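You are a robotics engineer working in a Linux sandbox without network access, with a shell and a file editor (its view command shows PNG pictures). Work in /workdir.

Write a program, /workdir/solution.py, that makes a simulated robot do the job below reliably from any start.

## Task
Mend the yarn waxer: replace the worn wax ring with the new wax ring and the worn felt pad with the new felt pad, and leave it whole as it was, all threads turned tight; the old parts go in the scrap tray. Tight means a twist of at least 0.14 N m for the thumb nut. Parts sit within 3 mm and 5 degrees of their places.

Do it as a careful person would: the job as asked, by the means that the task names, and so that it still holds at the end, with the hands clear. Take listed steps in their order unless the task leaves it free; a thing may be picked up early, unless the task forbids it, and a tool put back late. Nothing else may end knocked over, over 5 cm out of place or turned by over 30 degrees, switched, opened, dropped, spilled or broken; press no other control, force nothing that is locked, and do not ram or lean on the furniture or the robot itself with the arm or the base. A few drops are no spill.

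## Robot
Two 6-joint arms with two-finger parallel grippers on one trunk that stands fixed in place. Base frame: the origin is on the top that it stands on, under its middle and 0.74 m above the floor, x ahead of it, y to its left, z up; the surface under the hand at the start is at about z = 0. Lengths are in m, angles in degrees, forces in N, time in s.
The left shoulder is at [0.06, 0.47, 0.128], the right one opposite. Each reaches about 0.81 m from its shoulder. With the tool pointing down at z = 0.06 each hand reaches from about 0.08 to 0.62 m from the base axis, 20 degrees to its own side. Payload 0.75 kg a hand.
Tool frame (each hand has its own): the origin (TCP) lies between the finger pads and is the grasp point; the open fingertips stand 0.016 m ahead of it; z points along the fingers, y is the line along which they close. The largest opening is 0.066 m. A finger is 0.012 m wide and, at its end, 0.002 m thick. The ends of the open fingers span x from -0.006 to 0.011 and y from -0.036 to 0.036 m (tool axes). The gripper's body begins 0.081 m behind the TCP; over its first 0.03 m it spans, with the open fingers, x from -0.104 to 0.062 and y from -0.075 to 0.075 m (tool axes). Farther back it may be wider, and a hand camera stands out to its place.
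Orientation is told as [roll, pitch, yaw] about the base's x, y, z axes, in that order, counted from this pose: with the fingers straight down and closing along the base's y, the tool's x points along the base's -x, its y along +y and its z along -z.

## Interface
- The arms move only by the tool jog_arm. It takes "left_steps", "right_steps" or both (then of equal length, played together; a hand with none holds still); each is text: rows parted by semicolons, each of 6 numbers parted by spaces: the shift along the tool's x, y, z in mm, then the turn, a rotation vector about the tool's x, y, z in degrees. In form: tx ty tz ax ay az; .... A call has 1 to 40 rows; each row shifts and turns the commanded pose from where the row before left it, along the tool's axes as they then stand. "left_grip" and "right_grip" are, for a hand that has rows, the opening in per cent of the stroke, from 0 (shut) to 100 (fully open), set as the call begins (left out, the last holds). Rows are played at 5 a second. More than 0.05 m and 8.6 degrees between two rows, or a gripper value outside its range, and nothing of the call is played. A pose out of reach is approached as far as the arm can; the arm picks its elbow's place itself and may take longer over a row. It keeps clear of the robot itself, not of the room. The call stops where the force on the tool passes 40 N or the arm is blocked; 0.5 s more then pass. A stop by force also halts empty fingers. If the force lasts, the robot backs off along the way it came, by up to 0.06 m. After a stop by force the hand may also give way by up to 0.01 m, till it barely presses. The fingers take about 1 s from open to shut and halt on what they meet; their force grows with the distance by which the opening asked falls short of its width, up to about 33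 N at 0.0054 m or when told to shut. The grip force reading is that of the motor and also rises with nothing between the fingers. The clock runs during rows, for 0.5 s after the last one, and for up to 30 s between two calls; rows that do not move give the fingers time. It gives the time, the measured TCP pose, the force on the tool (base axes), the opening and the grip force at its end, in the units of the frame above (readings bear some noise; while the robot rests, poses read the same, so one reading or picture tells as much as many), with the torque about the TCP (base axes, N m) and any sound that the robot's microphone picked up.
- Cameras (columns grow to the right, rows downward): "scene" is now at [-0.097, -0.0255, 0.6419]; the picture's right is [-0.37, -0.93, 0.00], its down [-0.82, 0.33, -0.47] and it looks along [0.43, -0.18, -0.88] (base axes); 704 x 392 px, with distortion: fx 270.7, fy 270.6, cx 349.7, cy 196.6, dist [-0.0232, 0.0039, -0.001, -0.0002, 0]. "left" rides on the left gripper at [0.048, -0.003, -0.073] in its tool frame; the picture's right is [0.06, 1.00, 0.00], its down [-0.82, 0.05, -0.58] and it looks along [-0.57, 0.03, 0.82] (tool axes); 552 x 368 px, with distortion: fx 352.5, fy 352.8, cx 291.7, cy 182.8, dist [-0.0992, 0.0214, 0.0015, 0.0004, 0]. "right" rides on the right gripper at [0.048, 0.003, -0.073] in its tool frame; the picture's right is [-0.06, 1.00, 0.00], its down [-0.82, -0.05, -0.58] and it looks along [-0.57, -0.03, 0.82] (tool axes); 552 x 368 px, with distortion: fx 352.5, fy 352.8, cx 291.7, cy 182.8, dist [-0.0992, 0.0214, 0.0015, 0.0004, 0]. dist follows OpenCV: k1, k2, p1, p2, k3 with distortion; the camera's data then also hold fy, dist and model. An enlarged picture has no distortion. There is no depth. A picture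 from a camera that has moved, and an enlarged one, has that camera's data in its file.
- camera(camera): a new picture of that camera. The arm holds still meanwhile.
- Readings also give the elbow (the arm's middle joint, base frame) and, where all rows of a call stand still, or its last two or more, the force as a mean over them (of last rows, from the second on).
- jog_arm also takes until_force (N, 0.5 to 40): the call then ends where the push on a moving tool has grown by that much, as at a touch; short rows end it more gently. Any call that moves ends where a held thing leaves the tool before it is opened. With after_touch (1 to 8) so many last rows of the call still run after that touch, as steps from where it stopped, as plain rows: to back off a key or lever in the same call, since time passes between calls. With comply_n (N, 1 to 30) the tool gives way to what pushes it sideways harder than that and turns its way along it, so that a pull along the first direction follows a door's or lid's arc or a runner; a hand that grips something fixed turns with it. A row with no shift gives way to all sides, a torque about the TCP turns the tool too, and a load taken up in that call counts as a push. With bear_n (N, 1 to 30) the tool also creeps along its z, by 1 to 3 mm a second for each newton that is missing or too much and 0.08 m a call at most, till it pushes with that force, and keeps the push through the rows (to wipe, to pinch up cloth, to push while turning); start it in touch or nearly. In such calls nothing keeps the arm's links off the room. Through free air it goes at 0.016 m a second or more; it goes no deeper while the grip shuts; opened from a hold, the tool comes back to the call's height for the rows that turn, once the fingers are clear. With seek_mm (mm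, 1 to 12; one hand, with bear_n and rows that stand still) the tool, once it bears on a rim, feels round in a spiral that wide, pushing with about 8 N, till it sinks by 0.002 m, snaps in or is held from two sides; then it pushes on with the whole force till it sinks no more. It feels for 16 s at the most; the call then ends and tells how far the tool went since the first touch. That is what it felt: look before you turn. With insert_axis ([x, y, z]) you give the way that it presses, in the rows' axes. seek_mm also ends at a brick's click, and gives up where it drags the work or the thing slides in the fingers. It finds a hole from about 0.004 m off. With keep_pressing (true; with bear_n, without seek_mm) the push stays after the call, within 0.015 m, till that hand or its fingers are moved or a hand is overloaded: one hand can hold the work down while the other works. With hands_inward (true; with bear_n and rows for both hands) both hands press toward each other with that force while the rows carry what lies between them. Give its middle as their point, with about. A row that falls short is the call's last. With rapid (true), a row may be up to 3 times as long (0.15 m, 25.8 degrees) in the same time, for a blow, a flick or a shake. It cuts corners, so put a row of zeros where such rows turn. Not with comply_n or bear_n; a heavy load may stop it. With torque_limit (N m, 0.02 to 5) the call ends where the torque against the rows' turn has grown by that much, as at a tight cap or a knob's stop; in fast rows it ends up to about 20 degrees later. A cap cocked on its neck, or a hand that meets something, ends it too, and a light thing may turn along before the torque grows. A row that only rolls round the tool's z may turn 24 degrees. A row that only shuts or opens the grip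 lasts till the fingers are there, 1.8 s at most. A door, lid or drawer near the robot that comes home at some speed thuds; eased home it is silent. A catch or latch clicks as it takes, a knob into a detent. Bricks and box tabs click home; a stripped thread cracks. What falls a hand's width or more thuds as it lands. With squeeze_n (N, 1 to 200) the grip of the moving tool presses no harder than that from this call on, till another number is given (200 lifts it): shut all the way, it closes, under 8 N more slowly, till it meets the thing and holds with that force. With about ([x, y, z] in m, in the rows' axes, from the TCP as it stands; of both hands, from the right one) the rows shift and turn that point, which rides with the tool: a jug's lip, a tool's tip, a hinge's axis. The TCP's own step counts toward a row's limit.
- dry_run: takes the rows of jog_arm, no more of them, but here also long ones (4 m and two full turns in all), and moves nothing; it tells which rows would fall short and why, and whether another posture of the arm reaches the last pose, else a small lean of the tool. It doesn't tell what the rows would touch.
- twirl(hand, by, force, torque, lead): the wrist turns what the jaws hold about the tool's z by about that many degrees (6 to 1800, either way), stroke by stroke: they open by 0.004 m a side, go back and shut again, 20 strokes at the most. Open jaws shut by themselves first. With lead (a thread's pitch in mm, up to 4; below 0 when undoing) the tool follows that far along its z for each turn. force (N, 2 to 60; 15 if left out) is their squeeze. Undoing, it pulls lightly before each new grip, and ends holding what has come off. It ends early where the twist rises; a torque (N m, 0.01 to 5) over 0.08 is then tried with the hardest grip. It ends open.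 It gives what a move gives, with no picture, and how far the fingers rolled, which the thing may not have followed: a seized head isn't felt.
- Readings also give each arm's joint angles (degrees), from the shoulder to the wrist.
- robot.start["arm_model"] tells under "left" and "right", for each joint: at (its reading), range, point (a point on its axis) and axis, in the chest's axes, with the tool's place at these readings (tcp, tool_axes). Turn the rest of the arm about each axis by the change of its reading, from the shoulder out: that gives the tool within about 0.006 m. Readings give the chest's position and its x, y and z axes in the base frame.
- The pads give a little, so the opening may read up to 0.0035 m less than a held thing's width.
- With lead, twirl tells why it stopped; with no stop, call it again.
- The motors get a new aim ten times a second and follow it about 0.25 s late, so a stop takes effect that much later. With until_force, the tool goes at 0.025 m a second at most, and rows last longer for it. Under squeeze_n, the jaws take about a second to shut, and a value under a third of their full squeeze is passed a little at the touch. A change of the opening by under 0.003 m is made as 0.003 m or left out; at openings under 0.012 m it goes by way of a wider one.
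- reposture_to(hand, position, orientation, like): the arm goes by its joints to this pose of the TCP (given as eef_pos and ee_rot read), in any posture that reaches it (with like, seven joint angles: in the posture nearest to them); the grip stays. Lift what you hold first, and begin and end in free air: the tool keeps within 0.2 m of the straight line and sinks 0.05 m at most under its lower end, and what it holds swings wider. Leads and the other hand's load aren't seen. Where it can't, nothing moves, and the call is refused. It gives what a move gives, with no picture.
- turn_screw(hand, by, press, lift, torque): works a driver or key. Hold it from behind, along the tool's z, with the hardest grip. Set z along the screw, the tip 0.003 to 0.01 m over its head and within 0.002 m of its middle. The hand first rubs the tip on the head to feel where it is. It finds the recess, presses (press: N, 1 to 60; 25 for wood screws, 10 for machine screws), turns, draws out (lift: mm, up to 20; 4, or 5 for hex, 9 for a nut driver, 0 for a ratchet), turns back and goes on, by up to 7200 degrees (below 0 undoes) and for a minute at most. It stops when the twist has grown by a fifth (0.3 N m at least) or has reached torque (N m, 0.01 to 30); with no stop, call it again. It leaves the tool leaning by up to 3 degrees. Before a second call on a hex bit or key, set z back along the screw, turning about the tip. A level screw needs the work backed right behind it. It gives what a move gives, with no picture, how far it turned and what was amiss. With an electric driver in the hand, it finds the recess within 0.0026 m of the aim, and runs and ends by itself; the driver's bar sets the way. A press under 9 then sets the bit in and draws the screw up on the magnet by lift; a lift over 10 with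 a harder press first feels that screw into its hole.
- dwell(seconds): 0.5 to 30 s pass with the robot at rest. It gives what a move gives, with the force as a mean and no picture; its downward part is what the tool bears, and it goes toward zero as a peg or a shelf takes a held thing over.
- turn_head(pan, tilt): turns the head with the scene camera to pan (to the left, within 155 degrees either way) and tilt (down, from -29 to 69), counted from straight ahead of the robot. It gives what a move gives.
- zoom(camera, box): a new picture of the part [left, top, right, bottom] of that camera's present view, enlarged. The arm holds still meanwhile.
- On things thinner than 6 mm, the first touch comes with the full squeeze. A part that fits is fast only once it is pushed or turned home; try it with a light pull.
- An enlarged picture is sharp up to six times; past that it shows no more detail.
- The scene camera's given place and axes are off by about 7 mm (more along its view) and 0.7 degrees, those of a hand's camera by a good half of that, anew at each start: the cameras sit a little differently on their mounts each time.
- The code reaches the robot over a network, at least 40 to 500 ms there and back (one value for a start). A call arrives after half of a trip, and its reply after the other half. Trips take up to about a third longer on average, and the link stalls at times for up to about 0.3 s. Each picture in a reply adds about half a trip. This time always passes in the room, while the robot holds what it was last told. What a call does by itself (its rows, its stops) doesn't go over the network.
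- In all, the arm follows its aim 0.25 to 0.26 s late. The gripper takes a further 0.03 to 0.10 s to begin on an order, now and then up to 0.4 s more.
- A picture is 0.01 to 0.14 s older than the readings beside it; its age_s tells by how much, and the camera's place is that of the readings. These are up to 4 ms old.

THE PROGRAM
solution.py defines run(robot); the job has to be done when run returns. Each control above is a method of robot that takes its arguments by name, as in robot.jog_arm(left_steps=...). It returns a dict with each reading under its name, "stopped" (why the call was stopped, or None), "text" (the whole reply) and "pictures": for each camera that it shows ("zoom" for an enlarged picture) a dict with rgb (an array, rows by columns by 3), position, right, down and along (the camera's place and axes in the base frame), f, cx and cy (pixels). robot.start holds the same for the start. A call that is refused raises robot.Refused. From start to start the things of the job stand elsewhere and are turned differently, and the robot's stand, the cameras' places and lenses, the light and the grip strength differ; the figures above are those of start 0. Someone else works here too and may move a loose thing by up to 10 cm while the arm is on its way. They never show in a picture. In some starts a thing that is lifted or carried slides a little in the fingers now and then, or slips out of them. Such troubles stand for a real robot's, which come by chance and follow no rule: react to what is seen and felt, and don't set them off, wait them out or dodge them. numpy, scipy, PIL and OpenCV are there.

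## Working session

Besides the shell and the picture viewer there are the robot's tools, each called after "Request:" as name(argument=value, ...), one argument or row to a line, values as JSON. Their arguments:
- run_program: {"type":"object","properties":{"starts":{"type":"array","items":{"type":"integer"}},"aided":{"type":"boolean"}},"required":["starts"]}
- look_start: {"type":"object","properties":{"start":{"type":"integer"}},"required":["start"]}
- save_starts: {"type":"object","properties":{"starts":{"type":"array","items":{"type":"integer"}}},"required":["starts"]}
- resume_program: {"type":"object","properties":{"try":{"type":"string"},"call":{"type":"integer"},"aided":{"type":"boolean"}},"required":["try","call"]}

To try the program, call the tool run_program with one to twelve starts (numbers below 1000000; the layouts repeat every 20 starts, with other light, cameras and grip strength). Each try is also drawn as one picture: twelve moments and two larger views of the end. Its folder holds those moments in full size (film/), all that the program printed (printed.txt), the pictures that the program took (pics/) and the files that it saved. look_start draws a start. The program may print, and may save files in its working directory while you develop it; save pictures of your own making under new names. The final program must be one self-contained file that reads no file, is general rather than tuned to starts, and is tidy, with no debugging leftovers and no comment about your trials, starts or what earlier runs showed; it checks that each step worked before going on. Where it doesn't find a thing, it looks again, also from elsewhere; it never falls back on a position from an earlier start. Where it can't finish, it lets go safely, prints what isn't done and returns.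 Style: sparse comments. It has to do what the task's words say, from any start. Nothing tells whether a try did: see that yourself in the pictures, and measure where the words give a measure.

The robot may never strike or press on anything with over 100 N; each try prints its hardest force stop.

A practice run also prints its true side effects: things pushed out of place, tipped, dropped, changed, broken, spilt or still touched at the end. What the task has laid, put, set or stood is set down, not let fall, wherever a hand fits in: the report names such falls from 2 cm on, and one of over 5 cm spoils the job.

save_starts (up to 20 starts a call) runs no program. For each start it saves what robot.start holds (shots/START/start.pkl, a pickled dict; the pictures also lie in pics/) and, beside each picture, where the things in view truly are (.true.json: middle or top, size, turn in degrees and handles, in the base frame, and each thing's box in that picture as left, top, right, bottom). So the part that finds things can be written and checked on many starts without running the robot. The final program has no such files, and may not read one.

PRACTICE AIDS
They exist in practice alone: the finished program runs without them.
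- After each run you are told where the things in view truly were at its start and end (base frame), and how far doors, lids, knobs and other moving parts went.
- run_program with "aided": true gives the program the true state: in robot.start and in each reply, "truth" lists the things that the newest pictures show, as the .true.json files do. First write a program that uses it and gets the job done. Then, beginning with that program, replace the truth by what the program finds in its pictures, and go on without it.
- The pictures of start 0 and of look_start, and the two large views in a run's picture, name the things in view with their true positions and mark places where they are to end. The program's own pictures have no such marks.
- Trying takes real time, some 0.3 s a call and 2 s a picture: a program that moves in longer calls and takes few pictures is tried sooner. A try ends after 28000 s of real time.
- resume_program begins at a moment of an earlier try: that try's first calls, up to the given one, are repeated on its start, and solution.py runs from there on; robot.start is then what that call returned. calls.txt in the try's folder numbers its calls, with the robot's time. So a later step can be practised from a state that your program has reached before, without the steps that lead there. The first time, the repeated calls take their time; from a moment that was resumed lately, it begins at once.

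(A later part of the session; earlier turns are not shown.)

```bash
cd /workdir && ls && cat build.sh && wc -l src/*.py dev/*.py && cat src/a_geom.py src/b_arm.py
```

```text
build.sh
dev
layouts.txt
pics
runs
shots
solution.py
src
start0
#!/bin/bash
cd /workdir
python3 - "$@" <<'P'
import glob,sys
s="\n\n".join(open(f).read().strip("\n")+"\n" for f in sorted(glob.glob("src/*.py")))
if "final" not in sys.argv: s+=open("dev/tail.py").read()
open("solution.py","w").write(s);compile(s,"s","exec");print(len(s.splitlines()),"lines")
P
    94 src/a_geom.py
   130 src/b_arm.py
    40 src/c_shapes.py
   173 src/d_vision.py
    42 src/e_calib.py
    85 src/f_table.py
    74 src/g_parts.py
    96 src/h_hand.py
   123 src/i_bench.py
   297 src/j_job.py
    70 dev/arm1.py
    15 dev/common.py
    21 dev/e1.py
    20 dev/e10.py
    23 dev/e2.py
    26 dev/e3.py
    22 dev/e4.py
    10 dev/e5.py
    14 dev/e6.py
    22 dev/e7.py
    25 dev/e8.py
    17 dev/e9.py
    31 dev/f1.py
    45 dev/f2.py
    57 dev/fing.py
    56 dev/geo.py
    81 dev/lib0.py
    11 dev/load.py
    13 dev/mont.py
     5 dev/s1.py
     9 dev/s2.py
     9 dev/t1.py
     6 dev/t2.py
    24 dev/t3.py
    40 dev/t4.py
    11 dev/t5.py
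    19 dev/t6.py
    34 dev/t_open.py
    17 dev/t_servo.py
    59 dev/tail.py
    15 dev/v1.py
     7 dev/v2.py
    15 dev/v3.py
    22 dev/v4.py
    13 dev/v5.py
    65 dev/vis0.py
    79 dev/wfit.py
  2182 total
"""Mend the yarn waxer: swap its wax ring and felt pad, and put it together again."""
from functools import cached_property
from itertools import product

import cv2
import numpy as np
from scipy.spatial.transform import Rotation

MM = 0.001
DEG = np.pi / 180
UP = np.array([0.0, 0.0, 1.0])
FINGERS_DOWN = np.diag([-1.0, 1.0, -1.0])


class Trouble(Exception):
    """A step could not be done."""


def pose(R, t):
    T = np.eye(4)
    T[:3, :3], T[:3, 3] = R, t
    return T


def inv(T):
    return pose(T[:3, :3].T, -T[:3, :3].T @ T[:3, 3])


def apply(T, points):
    return np.asarray(points, float) @ T[:3, :3].T + T[:3, 3]


def turn(vector):
    return Rotation.from_rotvec(vector).as_matrix()


def rotvec(R):
    return Rotation.from_matrix(R).as_rotvec()


def norm(v):
    return float(np.linalg.norm(v))


def unit(v):
    return np.asarray(v, float) / (norm(v) + 1e-12)


def skew(v):
    return np.cross(np.eye(3), v)


def nudged(T, twist):
    """T turned about its own origin by twist[3:] and shifted by twist[:3], in the outer axes."""
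    return pose(turn(twist[3:]) @ T[:3, :3], T[:3, 3] + twist[:3])


def twist_to(T, goal):
    return np.r_[goal[:3, 3] - T[:3, 3], rotvec(goal[:3, :3] @ T[:3, :3].T)]


def shifted(T, shift):
    return pose(T[:3, :3], T[:3, 3] + shift)


def at_height(T, z):
    return shifted(T, (z - T[2, 3]) * UP)


def upright(position, yaw=0.0):
    return pose(turn(yaw * UP), position)


def hand_pose(position, yaw):
    return pose(turn(yaw * UP) @ FINGERS_DOWN, position)


def yaw_of(T):
    return float(np.arctan2(-T[0, 1], T[1, 1]))


def tilt_of(T):
    return float(np.arccos(min(1.0, abs(T[2, 2]))))


def swing(a, b):
    """The shortest turn that takes direction a to direction b, as a rotation vector."""
    axis = np.cross(a, b)
    return unit(axis) * np.arctan2(norm(axis), np.dot(a, b))


def wrap(angle, period=2 * np.pi):
    return (angle + period / 2) % period - period / 2

JOINTS = [0, 1, 3, 4, 5, 6]


class Kinematics:
    def __init__(self, start, side):
        model, chest = start["arm_model"][side], np.array(start["chest position"])
        self.home = np.radians(model["at"])[JOINTS]
        self.limits = np.radians(model["range"])[JOINTS]
        self.points = np.array(model["point"])[JOINTS] + chest
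        self.axes = np.array([unit(model["axis"][j]) for j in JOINTS])
        R = Rotation.from_matrix(np.array(model["tool_axes"]).T).as_matrix()
        self.tool = pose(R, model["tcp"] + chest)
        self.shoulder, self.wrist = self.points[1], apply(inv(self.tool), self.points[4])
        self.span = norm(self.points[2] - self.points[1]) + norm(self.points[4] - self.points[2])

    def links(self, q):
        T, axes, points = np.eye(4), [], []
        for axis, point, R in zip(self.axes, self.points, turn(self.axes * (q - self.home)[:, None])):
            axes.append(T[:3, :3] @ axis)
            points.append(apply(T, point))
            T = T @ pose(R, point - R @ point)
        return T @ self.tool, np.array(axes), np.array(points)

    def forward(self, q):
        """The tool's pose and its Jacobian."""
        T, axes, points = self.links(q)
        return T, np.vstack([np.cross(axes, T[:3, 3] - points).T, axes.T])

    def solve(self, goal, q):
        q = np.array(q, float)
        for _ in range(40):
            T, J = self.forward(q)
            step = np.linalg.solve(J.T @ J + 1e-6 * np.eye(6), J.T @ twist_to(T, goal))
            size = abs(step).max()
            q += step * min(1.0, 0.3 / (size + 1e-12))
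            if size < 1e-6:
                break
        return q


class Arm:
    """An arm whose readings are off by joint offsets and whose joints stick within a band round their aim."""
    STROKE = 0.0661
    LEVERS = np.array([0.45, 0.45, 0.35, 0.2, 0.2, 0.02])
    BANDS = np.array([0.17, 0.62, 0.42, 0.25, 0.22, 0.2]) * DEG

    def __init__(self, robot, side, error):
        self.robot, self.side, self.error = robot, side, error
        self.chain = Kinematics(robot.start, side)
        self.note(robot.start)
        self.aim, self.strain = self.read, np.zeros(6)

    def note(self, reply):
        R = Rotation.from_euler("xyz", reply[self.side + "_ee_rot"], degrees=True).as_matrix()
        self.read = pose(R @ FINGERS_DOWN, reply[self.side + "_eef_pos"])
        self.q = self.chain.solve(self.read, np.radians(reply[self.side + "_joint angles"])[JOINTS])
        self.width = reply[self.side + "_gripper_width"]
        self.force = np.array(reply[self.side + "_ft_force"])
        self.twist = float(np.dot(reply[self.side + "_wrist_torque"], self.read[:3, 2]))

    @property
    def pose(self):
        """Where the hand truly is."""
        return self.chain.forward(self.q + self.error[:6])[0] @ nudged(np.eye(4), self.error[6:])

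    @property
    def lag(self):
        return self.chain.solve(self.aim, self.q) - self.q

    def joints_for(self, goal):
        return self.chain.solve(goal @ inv(nudged(np.eye(4), self.error[6:])), self.q) - self.error[:6]

    def joint_way(self, start, q):
        """How the joints run at the end of a straight way from the pose start to q."""
        T, J = self.chain.forward(q)
        return np.linalg.solve(J.T @ J + 1e-6 * np.eye(6), J.T @ twist_to(start, T))

    def bearing(self, point):
        return np.arctan2(*(point - self.chain.shoulder)[1::-1])

    def reaches(self, T):
        wrist = apply(T, self.chain.wrist)
        out = wrist - self.chain.shoulder
        roll = wrap(yaw_of(T) - self.bearing(wrist))
        return norm(out[:2]) > 0.18 and norm(out) < self.chain.span - 0.008 and abs(roll) < 150 * DEG

    def command(self, aim, step=0.03, spin=7 * DEG, rest=0, opening=None, **options):
        """Moves the commanded pose straight to aim, and returns why it stopped short, if it did."""
        twist = twist_to(self.aim, aim)
        count = int(np.clip(np.ceil(max(norm(twist[:3]) / step, norm(twist[3:]) / spin)), 1, 40 - rest))
        rows, T = [], self.aim
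        for _ in range(count):
            rows.append(np.r_[twist[:3] @ T[:3, :3] / MM, twist[3:] @ T[:3, :3] / DEG] / count)
            T = nudged(T, twist / count)
        rows += [np.zeros(6)] * rest
        options[self.side + "_steps"] = "; ".join(" ".join("%.4f" % v for v in row) for row in rows)
        if opening is not None:
            options[self.side + "_grip"] = float(np.clip(100 * opening / self.STROKE, 0, 100))
        before, lag = self.read, self.lag
        reply = self.robot.jog_arm(**options)
        self.note(reply)
        self.aim = self.read if "commanded pose is now" in (reply["stopped"] or "") else aim
        went = self.joint_way(before, self.q)
        self.strain = np.clip(self.strain + (self.lag - lag) / self.BANDS + went / (0.4 * DEG), -1, 1)
        if self.aim is not aim:
            self.strain[:] = 0
        return reply["stopped"]

    def move(self, goal, **options):
        """Heads for goal. The aim of a joint that has to set off or turn back first crosses that joint's band."""
        q = self.joints_for(goal)
        way = self.joint_way(self.read, q)
        share = np.clip(abs(way) * self.LEVERS / (2.5 * MM), 0, 1)
        lead = self.lag + share * (np.sign(way) - self.strain) * self.BANDS - 0.3 * (1 - share) * (q - self.q)
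        return self.command(self.chain.forward(q + lead)[0], **options)

    def settle(self, goal, within=0.8 * MM, tries=6):
        for _ in range(tries):
            miss = twist_to(self.pose, goal) * [1, 1, 0.6, 0.06, 0.06, 0.02]
            if norm(miss) < within:
                break
            self.move(goal)

    def roll(self, angle, advance=0.0, **options):
        """Turns the last joint alone, while the hand goes along its axis by advance."""
        steps = int(np.ceil(abs(angle) / (170 * DEG)))
        for _ in range(steps):
            stopped = self.command(self.aim @ upright(advance / steps * UP, angle / steps), **options)
            if stopped:
                return stopped
```

```bash
cd /workdir && cat src/c_shapes.py src/d_vision.py src/e_calib.py
```

```text
def circle(radius, z, count=60):
    angle = np.arange(count) * 2 * np.pi / count
    return np.c_[radius * np.cos(angle), radius * np.sin(angle), np.full(count, z)]


def puck(radius, bottom, top, bevel):
    rings = [(radius - bevel, bottom), (radius, bottom + bevel), (radius, top - bevel), (radius - bevel, top)]
    return np.vstack([circle(r, z) for r, z in rings])


def slab(half_length, half_width, bottom, top, rounding):
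    arc = np.radians([0, 30, 60, 90])
    a, e = (grid.ravel() for grid in np.meshgrid(arc, arc))
    corner = rounding * np.c_[np.cos(e) * np.cos(a), np.cos(e) * np.sin(a), np.sin(e)]
    corner += np.array([half_length, half_width, (top - bottom) / 2]) - rounding
    return np.vstack([corner * signs for signs in product((1, -1), repeat=3)]) + (top + bottom) / 2 * UP


def grid(half_length, half_width, z, step=0.01):
    axes = [np.linspace(-half, half, int(2 * half / step) + 2) for half in (half_length, half_width)]
    x, y = np.meshgrid(*axes)
    return np.c_[x.ravel(), y.ravel(), np.full(x.size, z)]


TIPS = 16.1 * MM
TIP_MIDDLE = 3.4 * MM
FINGER = np.array([[13.5, 12.7, -8.9], [8.5, 1.9, 16.1], [8.5, -0.1, 16.1], [-1.3, -0.1, 16.1], [-15.7, 3.9, -23.9],
                   [18.5, 23.5, -33.9], [-22.9, 5.9, -43.9], [20, 70, -40], [-20, 70, -40]]) * MM


def fingers(opening):
    return [(FINGER + [0, opening / 2, 0]) * [1, side, 1] for side in (1, -1)]


PLATE_HALF = np.array([0.11, 0.05])
PLATE_TOP = 17.3 * MM
PLATE = slab(*PLATE_HALF, 5.2 * MM, PLATE_TOP, 4 * MM)
STUD_TOP = 108 * MM
TRAY_HALF, TRAY_FLOOR, TRAY_RIM = np.array([0.075, 0.06]), 4 * MM, 22 * MM
BOARD_HALF, BOARD_TOP = np.array([0.1, 0.11]), 12 * MM
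WOOD = np.float32([0.3, 0.47, 4.8])

# Mixes of red, green and blue in which edges are sought. A single mix has to fall outward across the edge.
ANY_COLOUR = np.float32([[1, 0, 0.2], [-1, 1, 0.2], [0, -1, 0.2]]) / 12
GREEN = np.float32([[-1], [1], [0]]) / 12
WHITE = np.float32([[0], [0], [1]]) / 20
BLACK = np.float32([[-1], [-1], [-1]]) / 45


class View:
    """A picture with its lens, the camera's pose and the outlines of what is known to stand in front."""

    def __init__(self, picture):
        self.rgb = cv2.GaussianBlur(picture["rgb"].astype(np.float32), (0, 0), 0.7) + 5
        self.size = np.array(self.rgb.shape[1::-1])
        self.focal = np.array([picture["f"], picture.get("fy", picture["f"])])
        self.centre = np.array([picture["cx"], picture["cy"]])
        self.lens = np.array(picture.get("dist", np.zeros(5)), float)
        axes = Rotation.from_matrix(np.transpose([picture["right"], picture["down"], picture["along"]]))
        self.pose = pose(axes.as_matrix(), picture["position"])
        self.screens = []

    @cached_property
    def tint(self):
        """Log red/green, log green/blue and log green, each counted from the table's wood."""
        tint = np.log(self.rgb) @ np.float32([[1, 0, 0], [-1, 1, 1], [0, -1, 0]])
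        wood = tint[(abs(tint - WOOD) < [0.16, 0.2, 0.8]).all(-1)]
        return tint - (np.median(wood, 0) if len(wood) > 3000 else WOOD)

    @cached_property
    def clear(self):
        """Which pixels no screen hides."""
        mask = np.ones(self.rgb.shape[:2], np.float32)
        for corners in self.screens:
            cv2.fillConvexPoly(mask, np.int32(corners * self.focal + self.centre), 0)
        return cv2.erode(mask, np.ones((7, 7)), borderValue=0)

    @cached_property
    def edges(self):
        """The colour gradient's structure tensor, scaled so that any clear edge counts as one."""
        smooth = cv2.GaussianBlur(self.rgb @ ANY_COLOUR, (0, 0), 1.2)
        dx, dy = (cv2.Sobel(smooth, -1, *order) / 8 for order in ((1, 0), (0, 1)))
        tensor = np.dstack([(dx * dx).sum(2), (dx * dy).sum(2), (dy * dy).sum(2)])
        return tensor * (self.clear / (tensor[..., 0] + tensor[..., 2] + 0.25 ** 2))[..., None]

    def flat(self, points):
        local = (points - self.pose[:3, 3]) @ self.pose[:3, :3]
        return np.clip(local[..., :2] / np.maximum(local[..., 2:], 0.005), -50, 50)

    def pixels(self, points):
        x, y = np.moveaxis(np.clip(self.flat(points), -1.6, 1.6), -1, 0)
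        k1, k2, p1, p2, k3 = self.lens
        r = x * x + y * y
        bent = [x * k + 2 * p1 * x * y + p2 * (r + 2 * x * x), y * k + p1 * (r + 2 * y * y) + 2 * p2 * x * y]
        return np.stack(bent, -1) * self.focal + self.centre

    def outline(self, solid):
        """The corners of a convex solid's silhouette, in order."""
        return solid[cv2.convexHull(np.float32(1000 * self.flat(solid)), returnPoints=False).ravel()]

    def screen(self, solid):
        self.screens.append(self.flat(self.outline(solid)))

    def covered(self, points, corners, margin):
        sides = np.roll(corners, -1, 0) - corners
        inward = sides[:, ::-1] * [-1, 1] / (np.linalg.norm(sides, axis=1, keepdims=True) + 1e-12)
        return (self.flat(points) @ inward.T - (corners * inward).sum(1) > -margin / self.focal[0]).all(-1)

    def shows(self, points, margin=3):
        uv = self.pixels(points)
        shown = ((uv > margin) & (uv < self.size - 1 - margin)).all(-1)
        for screen in self.screens:
            shown &= ~self.covered(points, screen, margin)
        return shown

    def along(self, outline, count):
        """Points spread evenly over an outline as it is seen, and its direction at them."""
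        sides = np.roll(outline, -1, 0) - outline
        lengths = np.linalg.norm(self.flat(outline + sides) - self.flat(outline), axis=1)
        ends = np.cumsum(lengths)
        way = (np.arange(count) + 0.5) / count * ends[-1]
        i = np.searchsorted(ends, way)
        return outline[i] + sides[i] * (1 - (ends[i] - way) / lengths[i])[:, None], sides[i]

    def across(self, points, directions):
        """The pixels of points on an outline, and the outward normals there."""
        uv = self.pixels(points)
        step = self.pixels(points + 1e-5 * directions / np.linalg.norm(directions, axis=-1, keepdims=True)) - uv
        return uv, step[..., ::-1] * [1, -1] / (np.linalg.norm(step, axis=-1, keepdims=True) + 1e-12)


def sample(image, uv):
    uv = np.float32(uv)
    return cv2.remap(image, uv[..., 0], uv[..., 1], cv2.INTER_LINEAR, borderMode=cv2.BORDER_REPLICATE)


def find_edges(rgb, mix, uv, normals, reach):
    """Where, along each normal, the mix changes most steeply. The last pixels are settled in linear light."""
    way = np.arange(-reach - 1.5, reach + 1.51, 0.5)
    profile = sample(rgb, uv[:, None] + way[:, None] * normals[:, None])
    if reach <= 3:
        level = profile.mean((1, 2), keepdims=True)
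        profile = level * (profile / level) ** 2.2 / 2.2
    slope, way = (profile[:, :-4] - profile[:, 4:]) @ mix, way[2:-2]
    slope = np.linalg.norm(slope, axis=2) if mix is ANY_COLOUR else np.maximum(slope[..., 0], 0)
    peaks = slope[:, 1:-1] * (slope[:, 1:-1] >= np.maximum(slope[:, :-2], slope[:, 2:]))
    rows, best = np.arange(len(uv)), np.argmax(peaks * np.exp(-0.5 * (way[1:-1] / reach) ** 2), 1)
    a, b, c = (slope[rows, best + k] for k in range(3))
    offset = way[best + 1] + 0.25 * np.clip((a - c) / np.minimum(a - 2 * b + c, -1e-6), -1, 1)
    return uv + offset[:, None] * normals, peaks[rows, best]


class Fit:
    """Moves a thing from pose T, within the covariance spread, till its contours lie on the picture's edges.

    contours(T, reach) lists (mix, points, directions) for the stretches that should show.
    """
    CONTRAST = 0.5

    def __init__(self, view, T, spread, contours, reaches, twist=np.zeros(6)):
        self.twist, self.spread, self.pose, self.share, self.count = twist.copy(), spread, T, 0.0, 0
        prior = np.linalg.inv(spread)
        for reach in reaches:
            now = nudged(T, self.twist)
            local, normals, edges, strength = self.measure(view, now, contours(now, reach), reach)
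            if len(local) < 8:
                return
            scale, usable = max(0.5, reach / 4), strength > self.CONTRAST
            for _ in range(3):
                points = apply(nudged(T, self.twist), local)
                misses = ((view.pixels(points) - edges) * normals).sum(1)
                slopes = np.transpose([((view.pixels(points + 1e-6 * axis) - edges) * normals).sum(1) - misses
                                       for axis in np.eye(3)]) / 1e-6
                J = np.c_[slopes, np.cross(points - T[:3, 3] - self.twist[:3], slopes)]
                weights = usable / (scale ** 2 + misses ** 2) / 4
                information = J.T * weights @ J + prior
                self.twist -= np.linalg.solve(information, J.T @ (weights * misses) + prior @ self.twist)
        self.pose, self.spread = nudged(T, self.twist), np.linalg.inv(information)
        self.count = int((usable & (abs(misses) < 2.4 * scale)).sum())
        self.share = self.count / len(misses)

    @staticmethod
    def measure(view, T, contours, reach):
        found = [(np.zeros((0, 3)), np.zeros((0, 2)), np.zeros((0, 2)), np.zeros(0))]
        for mix, points, directions in contours:
            shown = view.shows(points, min(reach, 4) + 2)
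            if shown.any():
                uv, normals = view.across(points[shown], directions[shown])
                found.append((apply(inv(T), points[shown]), normals) + find_edges(view.rgb, mix, uv, normals, reach))
        return [np.concatenate(column) for column in zip(*found)]


def variances(*deviations):
    return np.diag(np.hstack(deviations) ** 2)


def find_mount(view, hand, opening):
    """The camera's true pose in the tool frame, from where the fingers show in its picture."""
    lines = []
    for side, finger in zip((1, -1), fingers(opening)):
        for a, b, count, inset in ((0, 1, 14, 0.08), (2, 3, 8, 0.2), (3, 4, 14, 0.08)):
            share = np.linspace(inset, 1 - inset, count)[:, None]
            points = apply(inv(view.pose) @ hand, finger[a] + share * (finger[b] - finger[a]))
            lines.append((points, side * np.gradient(points, axis=0)))

    def contours(T, reach):
        return [(BLACK, apply(T, points), -directions @ T[:3, :3].T) for points, directions in lines]

    spread = variances([3 * MM] * 3, [0.3 * DEG] * 3)
    spread[:3, :3] += np.outer(view.pose[:3, 2], view.pose[:3, 2]) * (7 * MM) ** 2
    fit = Fit(view, view.pose, spread, contours, (30, 25, 15, 8, 5, 3, 2))
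    return inv(hand) @ view.pose @ inv(fit.pose) @ view.pose, fit.share
class Calibration:
    """A Kalman filter over the errors of both arms and of the head camera, with the waxer as its landmark."""
    ARM = np.r_[np.array([0.6, 0.8, 0.5, 2.5, 1.5, 1.7]) * DEG, [0.4 * MM] * 3, [0.3 * DEG] * 3]
    SLACK = variances([0.4 * MM] * 3, [0.1 * DEG] * 3)

    def __init__(self):
        self.state = np.zeros(33)
        self.errors = {"right": self.state[:12], "left": self.state[12:24], "scene": self.state[24:30]}
        self.spread = variances(self.ARM, self.ARM, [8 * MM] * 3, [0.7 * DEG] * 3, np.zeros(3))

    @property
    def waxer(self):
        return upright([*self.state[30:32], 0], self.state[32])

    def place_waxer(self, T):
        self.state[30:] = *T[:2, 3], np.arctan2(T[1, 0], T[0, 0])
        self.spread[30:], self.spread[:, 30:] = 0, 0
        self.loosen_waxer(20 * MM, 4 * DEG)

    def loosen_waxer(self, shift, angle):
        self.spread[30:, 30:] += variances(shift, shift, angle)

    def sight(self, view, camera, contours, reaches, guess=None):
        """Learns from a view of the waxer and gives its pose there. camera() is the pose under the present errors."""
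        kept = self.state.copy()
        for stage in (reaches, (3, 2)):
            view.pose, T, H = camera(), self.waxer, np.zeros((6, 33))
            for i in range(33):
                self.state[i] += 1e-5
                H[:, i] = twist_to(T, view.pose @ inv(camera()) @ self.waxer) / 1e-5
                self.state[i] -= 1e-5
            expected = H @ self.spread @ H.T + self.SLACK
            fit = Fit(view, T, expected, contours, stage, twist_to(T, T if guess is None else guess))
            if fit.share < 0.55 or fit.count < 30:
                self.state[:] = kept
                return None
            gain = self.spread @ H.T @ np.linalg.inv(expected)
            self.state += gain @ fit.twist
            guess = camera() @ inv(view.pose) @ fit.pose
        self.spread -= gain @ (expected - fit.spread) @ gain.T
        view.pose = camera()
        return guess
```

```bash
cd /workdir && cat src/f_table.py src/g_parts.py
```

```text
CELL = 2.5 * MM
CELLS = np.stack(np.meshgrid(np.arange(-0.08, 0.66, CELL), np.arange(-0.62, 0.56, CELL), indexing="ij"), -1)


def cell_of(points):
    index = np.rint((np.asarray(points)[..., :2] - CELLS[0, 0]) / CELL).astype(int)
    return tuple(np.moveaxis(np.clip(index, 0, np.array(CELLS.shape[:2]) - 1), -1, 0))


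def cells_in(T, half):
    return (abs((CELLS - T[:2, 3]) @ T[:2, :2]) < half).all(-1)


def cells_near(point, radius):
    return np.linalg.norm(CELLS - point[:2], axis=-1) < radius


def grown(cells, margin):
    size = 2 * int(round(margin / CELL)) + 1
    return cv2.dilate(np.float32(cells), cv2.getStructuringElement(cv2.MORPH_ELLIPSE, (size, size)))


def ramp(value, zero, one):
    return np.clip((value - zero) / (one - zero), -1, 1)


def greenness(view):
    red, yellow, _ = cv2.split(view.tint)
    return np.minimum((ramp(red, -0.2, -0.3) + ramp(0.6 * yellow - red, 0.2, 0.3)) / 2, ramp(yellow, 0.2, 0.1))


def greyness(view):
    return np.minimum(ramp(view.tint[..., 1], -0.2, -0.3), ramp(view.tint[..., 2], -1.0, -0.8))


def woodness(view):
    red, yellow, light = cv2.split(view.tint)
    return np.minimum(ramp(np.hypot(red + 0.15 * light, yellow + 0.22 * light), 0.22, 0.16), ramp(light, -1.3, -1.1))


def from_above(view, image, z):
    """An image laid over the table's cells at height z, zero where the view doesn't show them."""
    points = np.dstack([CELLS, np.full(CELLS.shape[:2], z)])
    return sample(np.float32(image), view.pixels(points)) * view.shows(points)


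def find_rectangle(evidence, half, where=True, yaws=np.arange(-180, 0, 6) * DEG):
    """The pose of the rectangle that is best filled with evidence and bare round about, and its score up to 1."""
    span = np.arange(-1, 1.001, 1 / int((norm(half) + 0.02) / CELL)) * int((norm(half) + 0.02) / CELL) * CELL
    offsets = np.stack(np.meshgrid(span, span, indexing="ij"), -1)

    def trial(yaw):
        beyond = (abs(offsets @ turn(yaw * UP)[:2, :2]) - half).max(-1)
        inside = np.clip(0.5 - beyond / CELL, 0, 1)
        around = (1 - inside) * (beyond < 0.014)
        kernel = (inside / inside.sum() - around / around.sum()) / 2
        scores = np.where(where, cv2.filter2D(np.float32(evidence), -1, kernel, borderType=cv2.BORDER_CONSTANT), -1)
        best = np.unravel_index(scores.argmax(), scores.shape)
        return scores[best], yaw, best

    _, rough, _ = max(map(trial, yaws))
    score, yaw, best = max(map(trial, rough + np.arange(-3, 4) * DEG))
    return upright([*CELLS[best], 0], yaw), score


def hand_underside(opening):
    """Points on the fingers, the camera and the body of a hand, in its tool frame."""
    points = [grid(0.085, 0.075, TIPS - 0.095, 0.012) - [0.02, 0, 0], grid(0.022, 0.024, TIPS - 0.075) + [0.048, 0, 0]]
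    for h in np.arange(0, 0.09, 0.005):
        xs = np.linspace(-1.3 * MM - 0.36 * h, 8.5 * MM + 0.2 * h, 3)
        ys = opening / 2 + np.array([0, 2 * MM + 0.45 * h])
        points.append([[x, side * y, TIPS - h] for x, y, side in product(xs, ys, (1, -1))])
    return np.vstack(points)


class Room:
    """How much room a hand has over a map of heights."""
    MARGINS = np.array([0, 2.5, 5, 10, 15, 20]) * MM

    def __init__(self, heights):
        self.maps = np.dstack([grown(heights, margin) for margin in self.MARGINS])

    def around(self, points):
        """The count of margins that the points keep, for each set of points along the last axis but one."""
        return (self.maps[cell_of(points)] < points[..., 2:] - 0.3 * MM).all(-2).sum(-1)
class Part:
    """A round part of the waxer. Its pose is that of the middle of its underside."""

    def __init__(self, name, diameter, height, seat, bevel, tint, hole=4.7, neck=0, soft=False):
        self.name, self.tint, self.soft = name, np.float32(tint), soft
        self.radius, self.height, self.seat, self.hole = diameter * MM / 2, height * MM, seat * MM, hole * MM
        self.solid = puck(self.radius, neck * MM, self.height, bevel * MM)
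        self.gap = min(4 * MM, 0.28 * self.height) if hole else 2 * MM
        self.pose = None

    def middle(self, T=None):
        return apply(self.pose if T is None else T, self.height / 2 * UP)

    def face(self, view, T):
        return self.height if apply(inv(T), view.pose[:3, 3])[2] > self.height / 2 else 0.0

    def contours(self, view):
        def at(T, reach):
            found = [(ANY_COLOUR, *view.along(view.outline(apply(T, self.solid)), 72))]
            if self.hole and reach < 9:
                rim = view.outline(apply(T, circle(self.hole, self.face(view, T))))
                found.append((ANY_COLOUR, *view.along(rim, 20)))
            return found
        return at

    def likeness(self, view):
        """How well each pixel has the part's colour, from -1 to 1."""
        low, high = self.tint
        return ramp(np.max(np.maximum(low - view.tint, view.tint - high) * [1, 1, 0.4], axis=2), 0.0, -0.05)

    def search(self, view, T, radius):
        """Slides the part's outline over the picture by up to radius, to where edges and colour agree best."""
        middle, distance = self.middle(T), norm(self.middle(T) - view.pose[:3, 3])
        uv, normals = view.across(*view.along(view.outline(apply(T, self.solid)), 48))
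        reach = radius / distance * view.focal[0]
        step = np.arange(-reach, reach + 1, max(1.0, reach / 25))
        shifts = np.stack(np.meshgrid(step, step), -1).reshape(-1, 1, 2)
        xx, xy, yy = np.moveaxis(sample(view.edges, uv + shifts), -1, 0)
        edges = xx * normals[:, 0] ** 2 + 2 * xy * normals.prod(1) + yy * normals[:, 1] ** 2
        colour = sample(np.float32(self.likeness(view)) * view.clear, uv + 0.3 * (uv.mean(0) - uv) + shifts)
        scores = edges.mean(1) + 0.3 * colour.mean(1)
        shift = shifts[scores.argmax(), 0] / view.focal
        return shifted(T, view.pose[:3, :2] @ shift * apply(inv(view.pose), middle)[2])

    def fit(self, view, T, shift, height, lean, guess=None, reaches=(8, 6, 4, 3, 2, 2)):
        """Fits the part, which is expected at T within these deviations, counted along its own axes."""
        axes = np.kron(np.eye(2), T[:3, :3])
        spread = axes @ variances(shift, shift, height, lean, lean, 1e-3) @ axes.T
        return Fit(view, T, spread, self.contours(view), reaches, twist_to(T, T if guess is None else guess))


def waxer_contours(view, stack):
    """The plate's outline, and those of the porcelain discs and the nut where they stand out from what is behind."""
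    mixes = {"plate": GREEN, "disc": WHITE, "nut": BLACK}
    alike = {"disc": ("disc",), "nut": ("weight", "pad", "ring")}
    bodies = [("plate", PLATE)] + [(part.name.split()[-1], part.solid + part.seat * UP) for part in stack]
    posts = [puck(0.012, PLATE_TOP, 0.065, 0) + [side * 0.085, 0, 0] for side in (1, -1)]
    posts.append(puck(0.005, PLATE_TOP, STUD_TOP, 0))

    def at(T, reach):
        outlines = [view.outline(apply(T, solid)) for _, solid in bodies]
        corners = [view.flat(outline) for outline in outlines]
        found, margin = [], min(reach, 8) + 2
        for i, (kind, _) in enumerate(bodies):
            if kind != "plate" and (kind not in mixes or reach > 6):
                continue
            points, directions = view.along(outlines[i], 200 if kind == "plate" else 60)
            hiding = corners[i + 1:] + [corners[k] for k in range(i) if bodies[k][0] in alike[kind]]
            if kind == "plate":
                hiding += [view.flat(view.outline(apply(T, post))) for post in posts]
            shown = ~np.any([view.covered(points, c, margin) for c in hiding] + [np.zeros(len(points))], 0)
            found.append((mixes[kind], points[shown], directions[shown]))
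        return found
    return at
```

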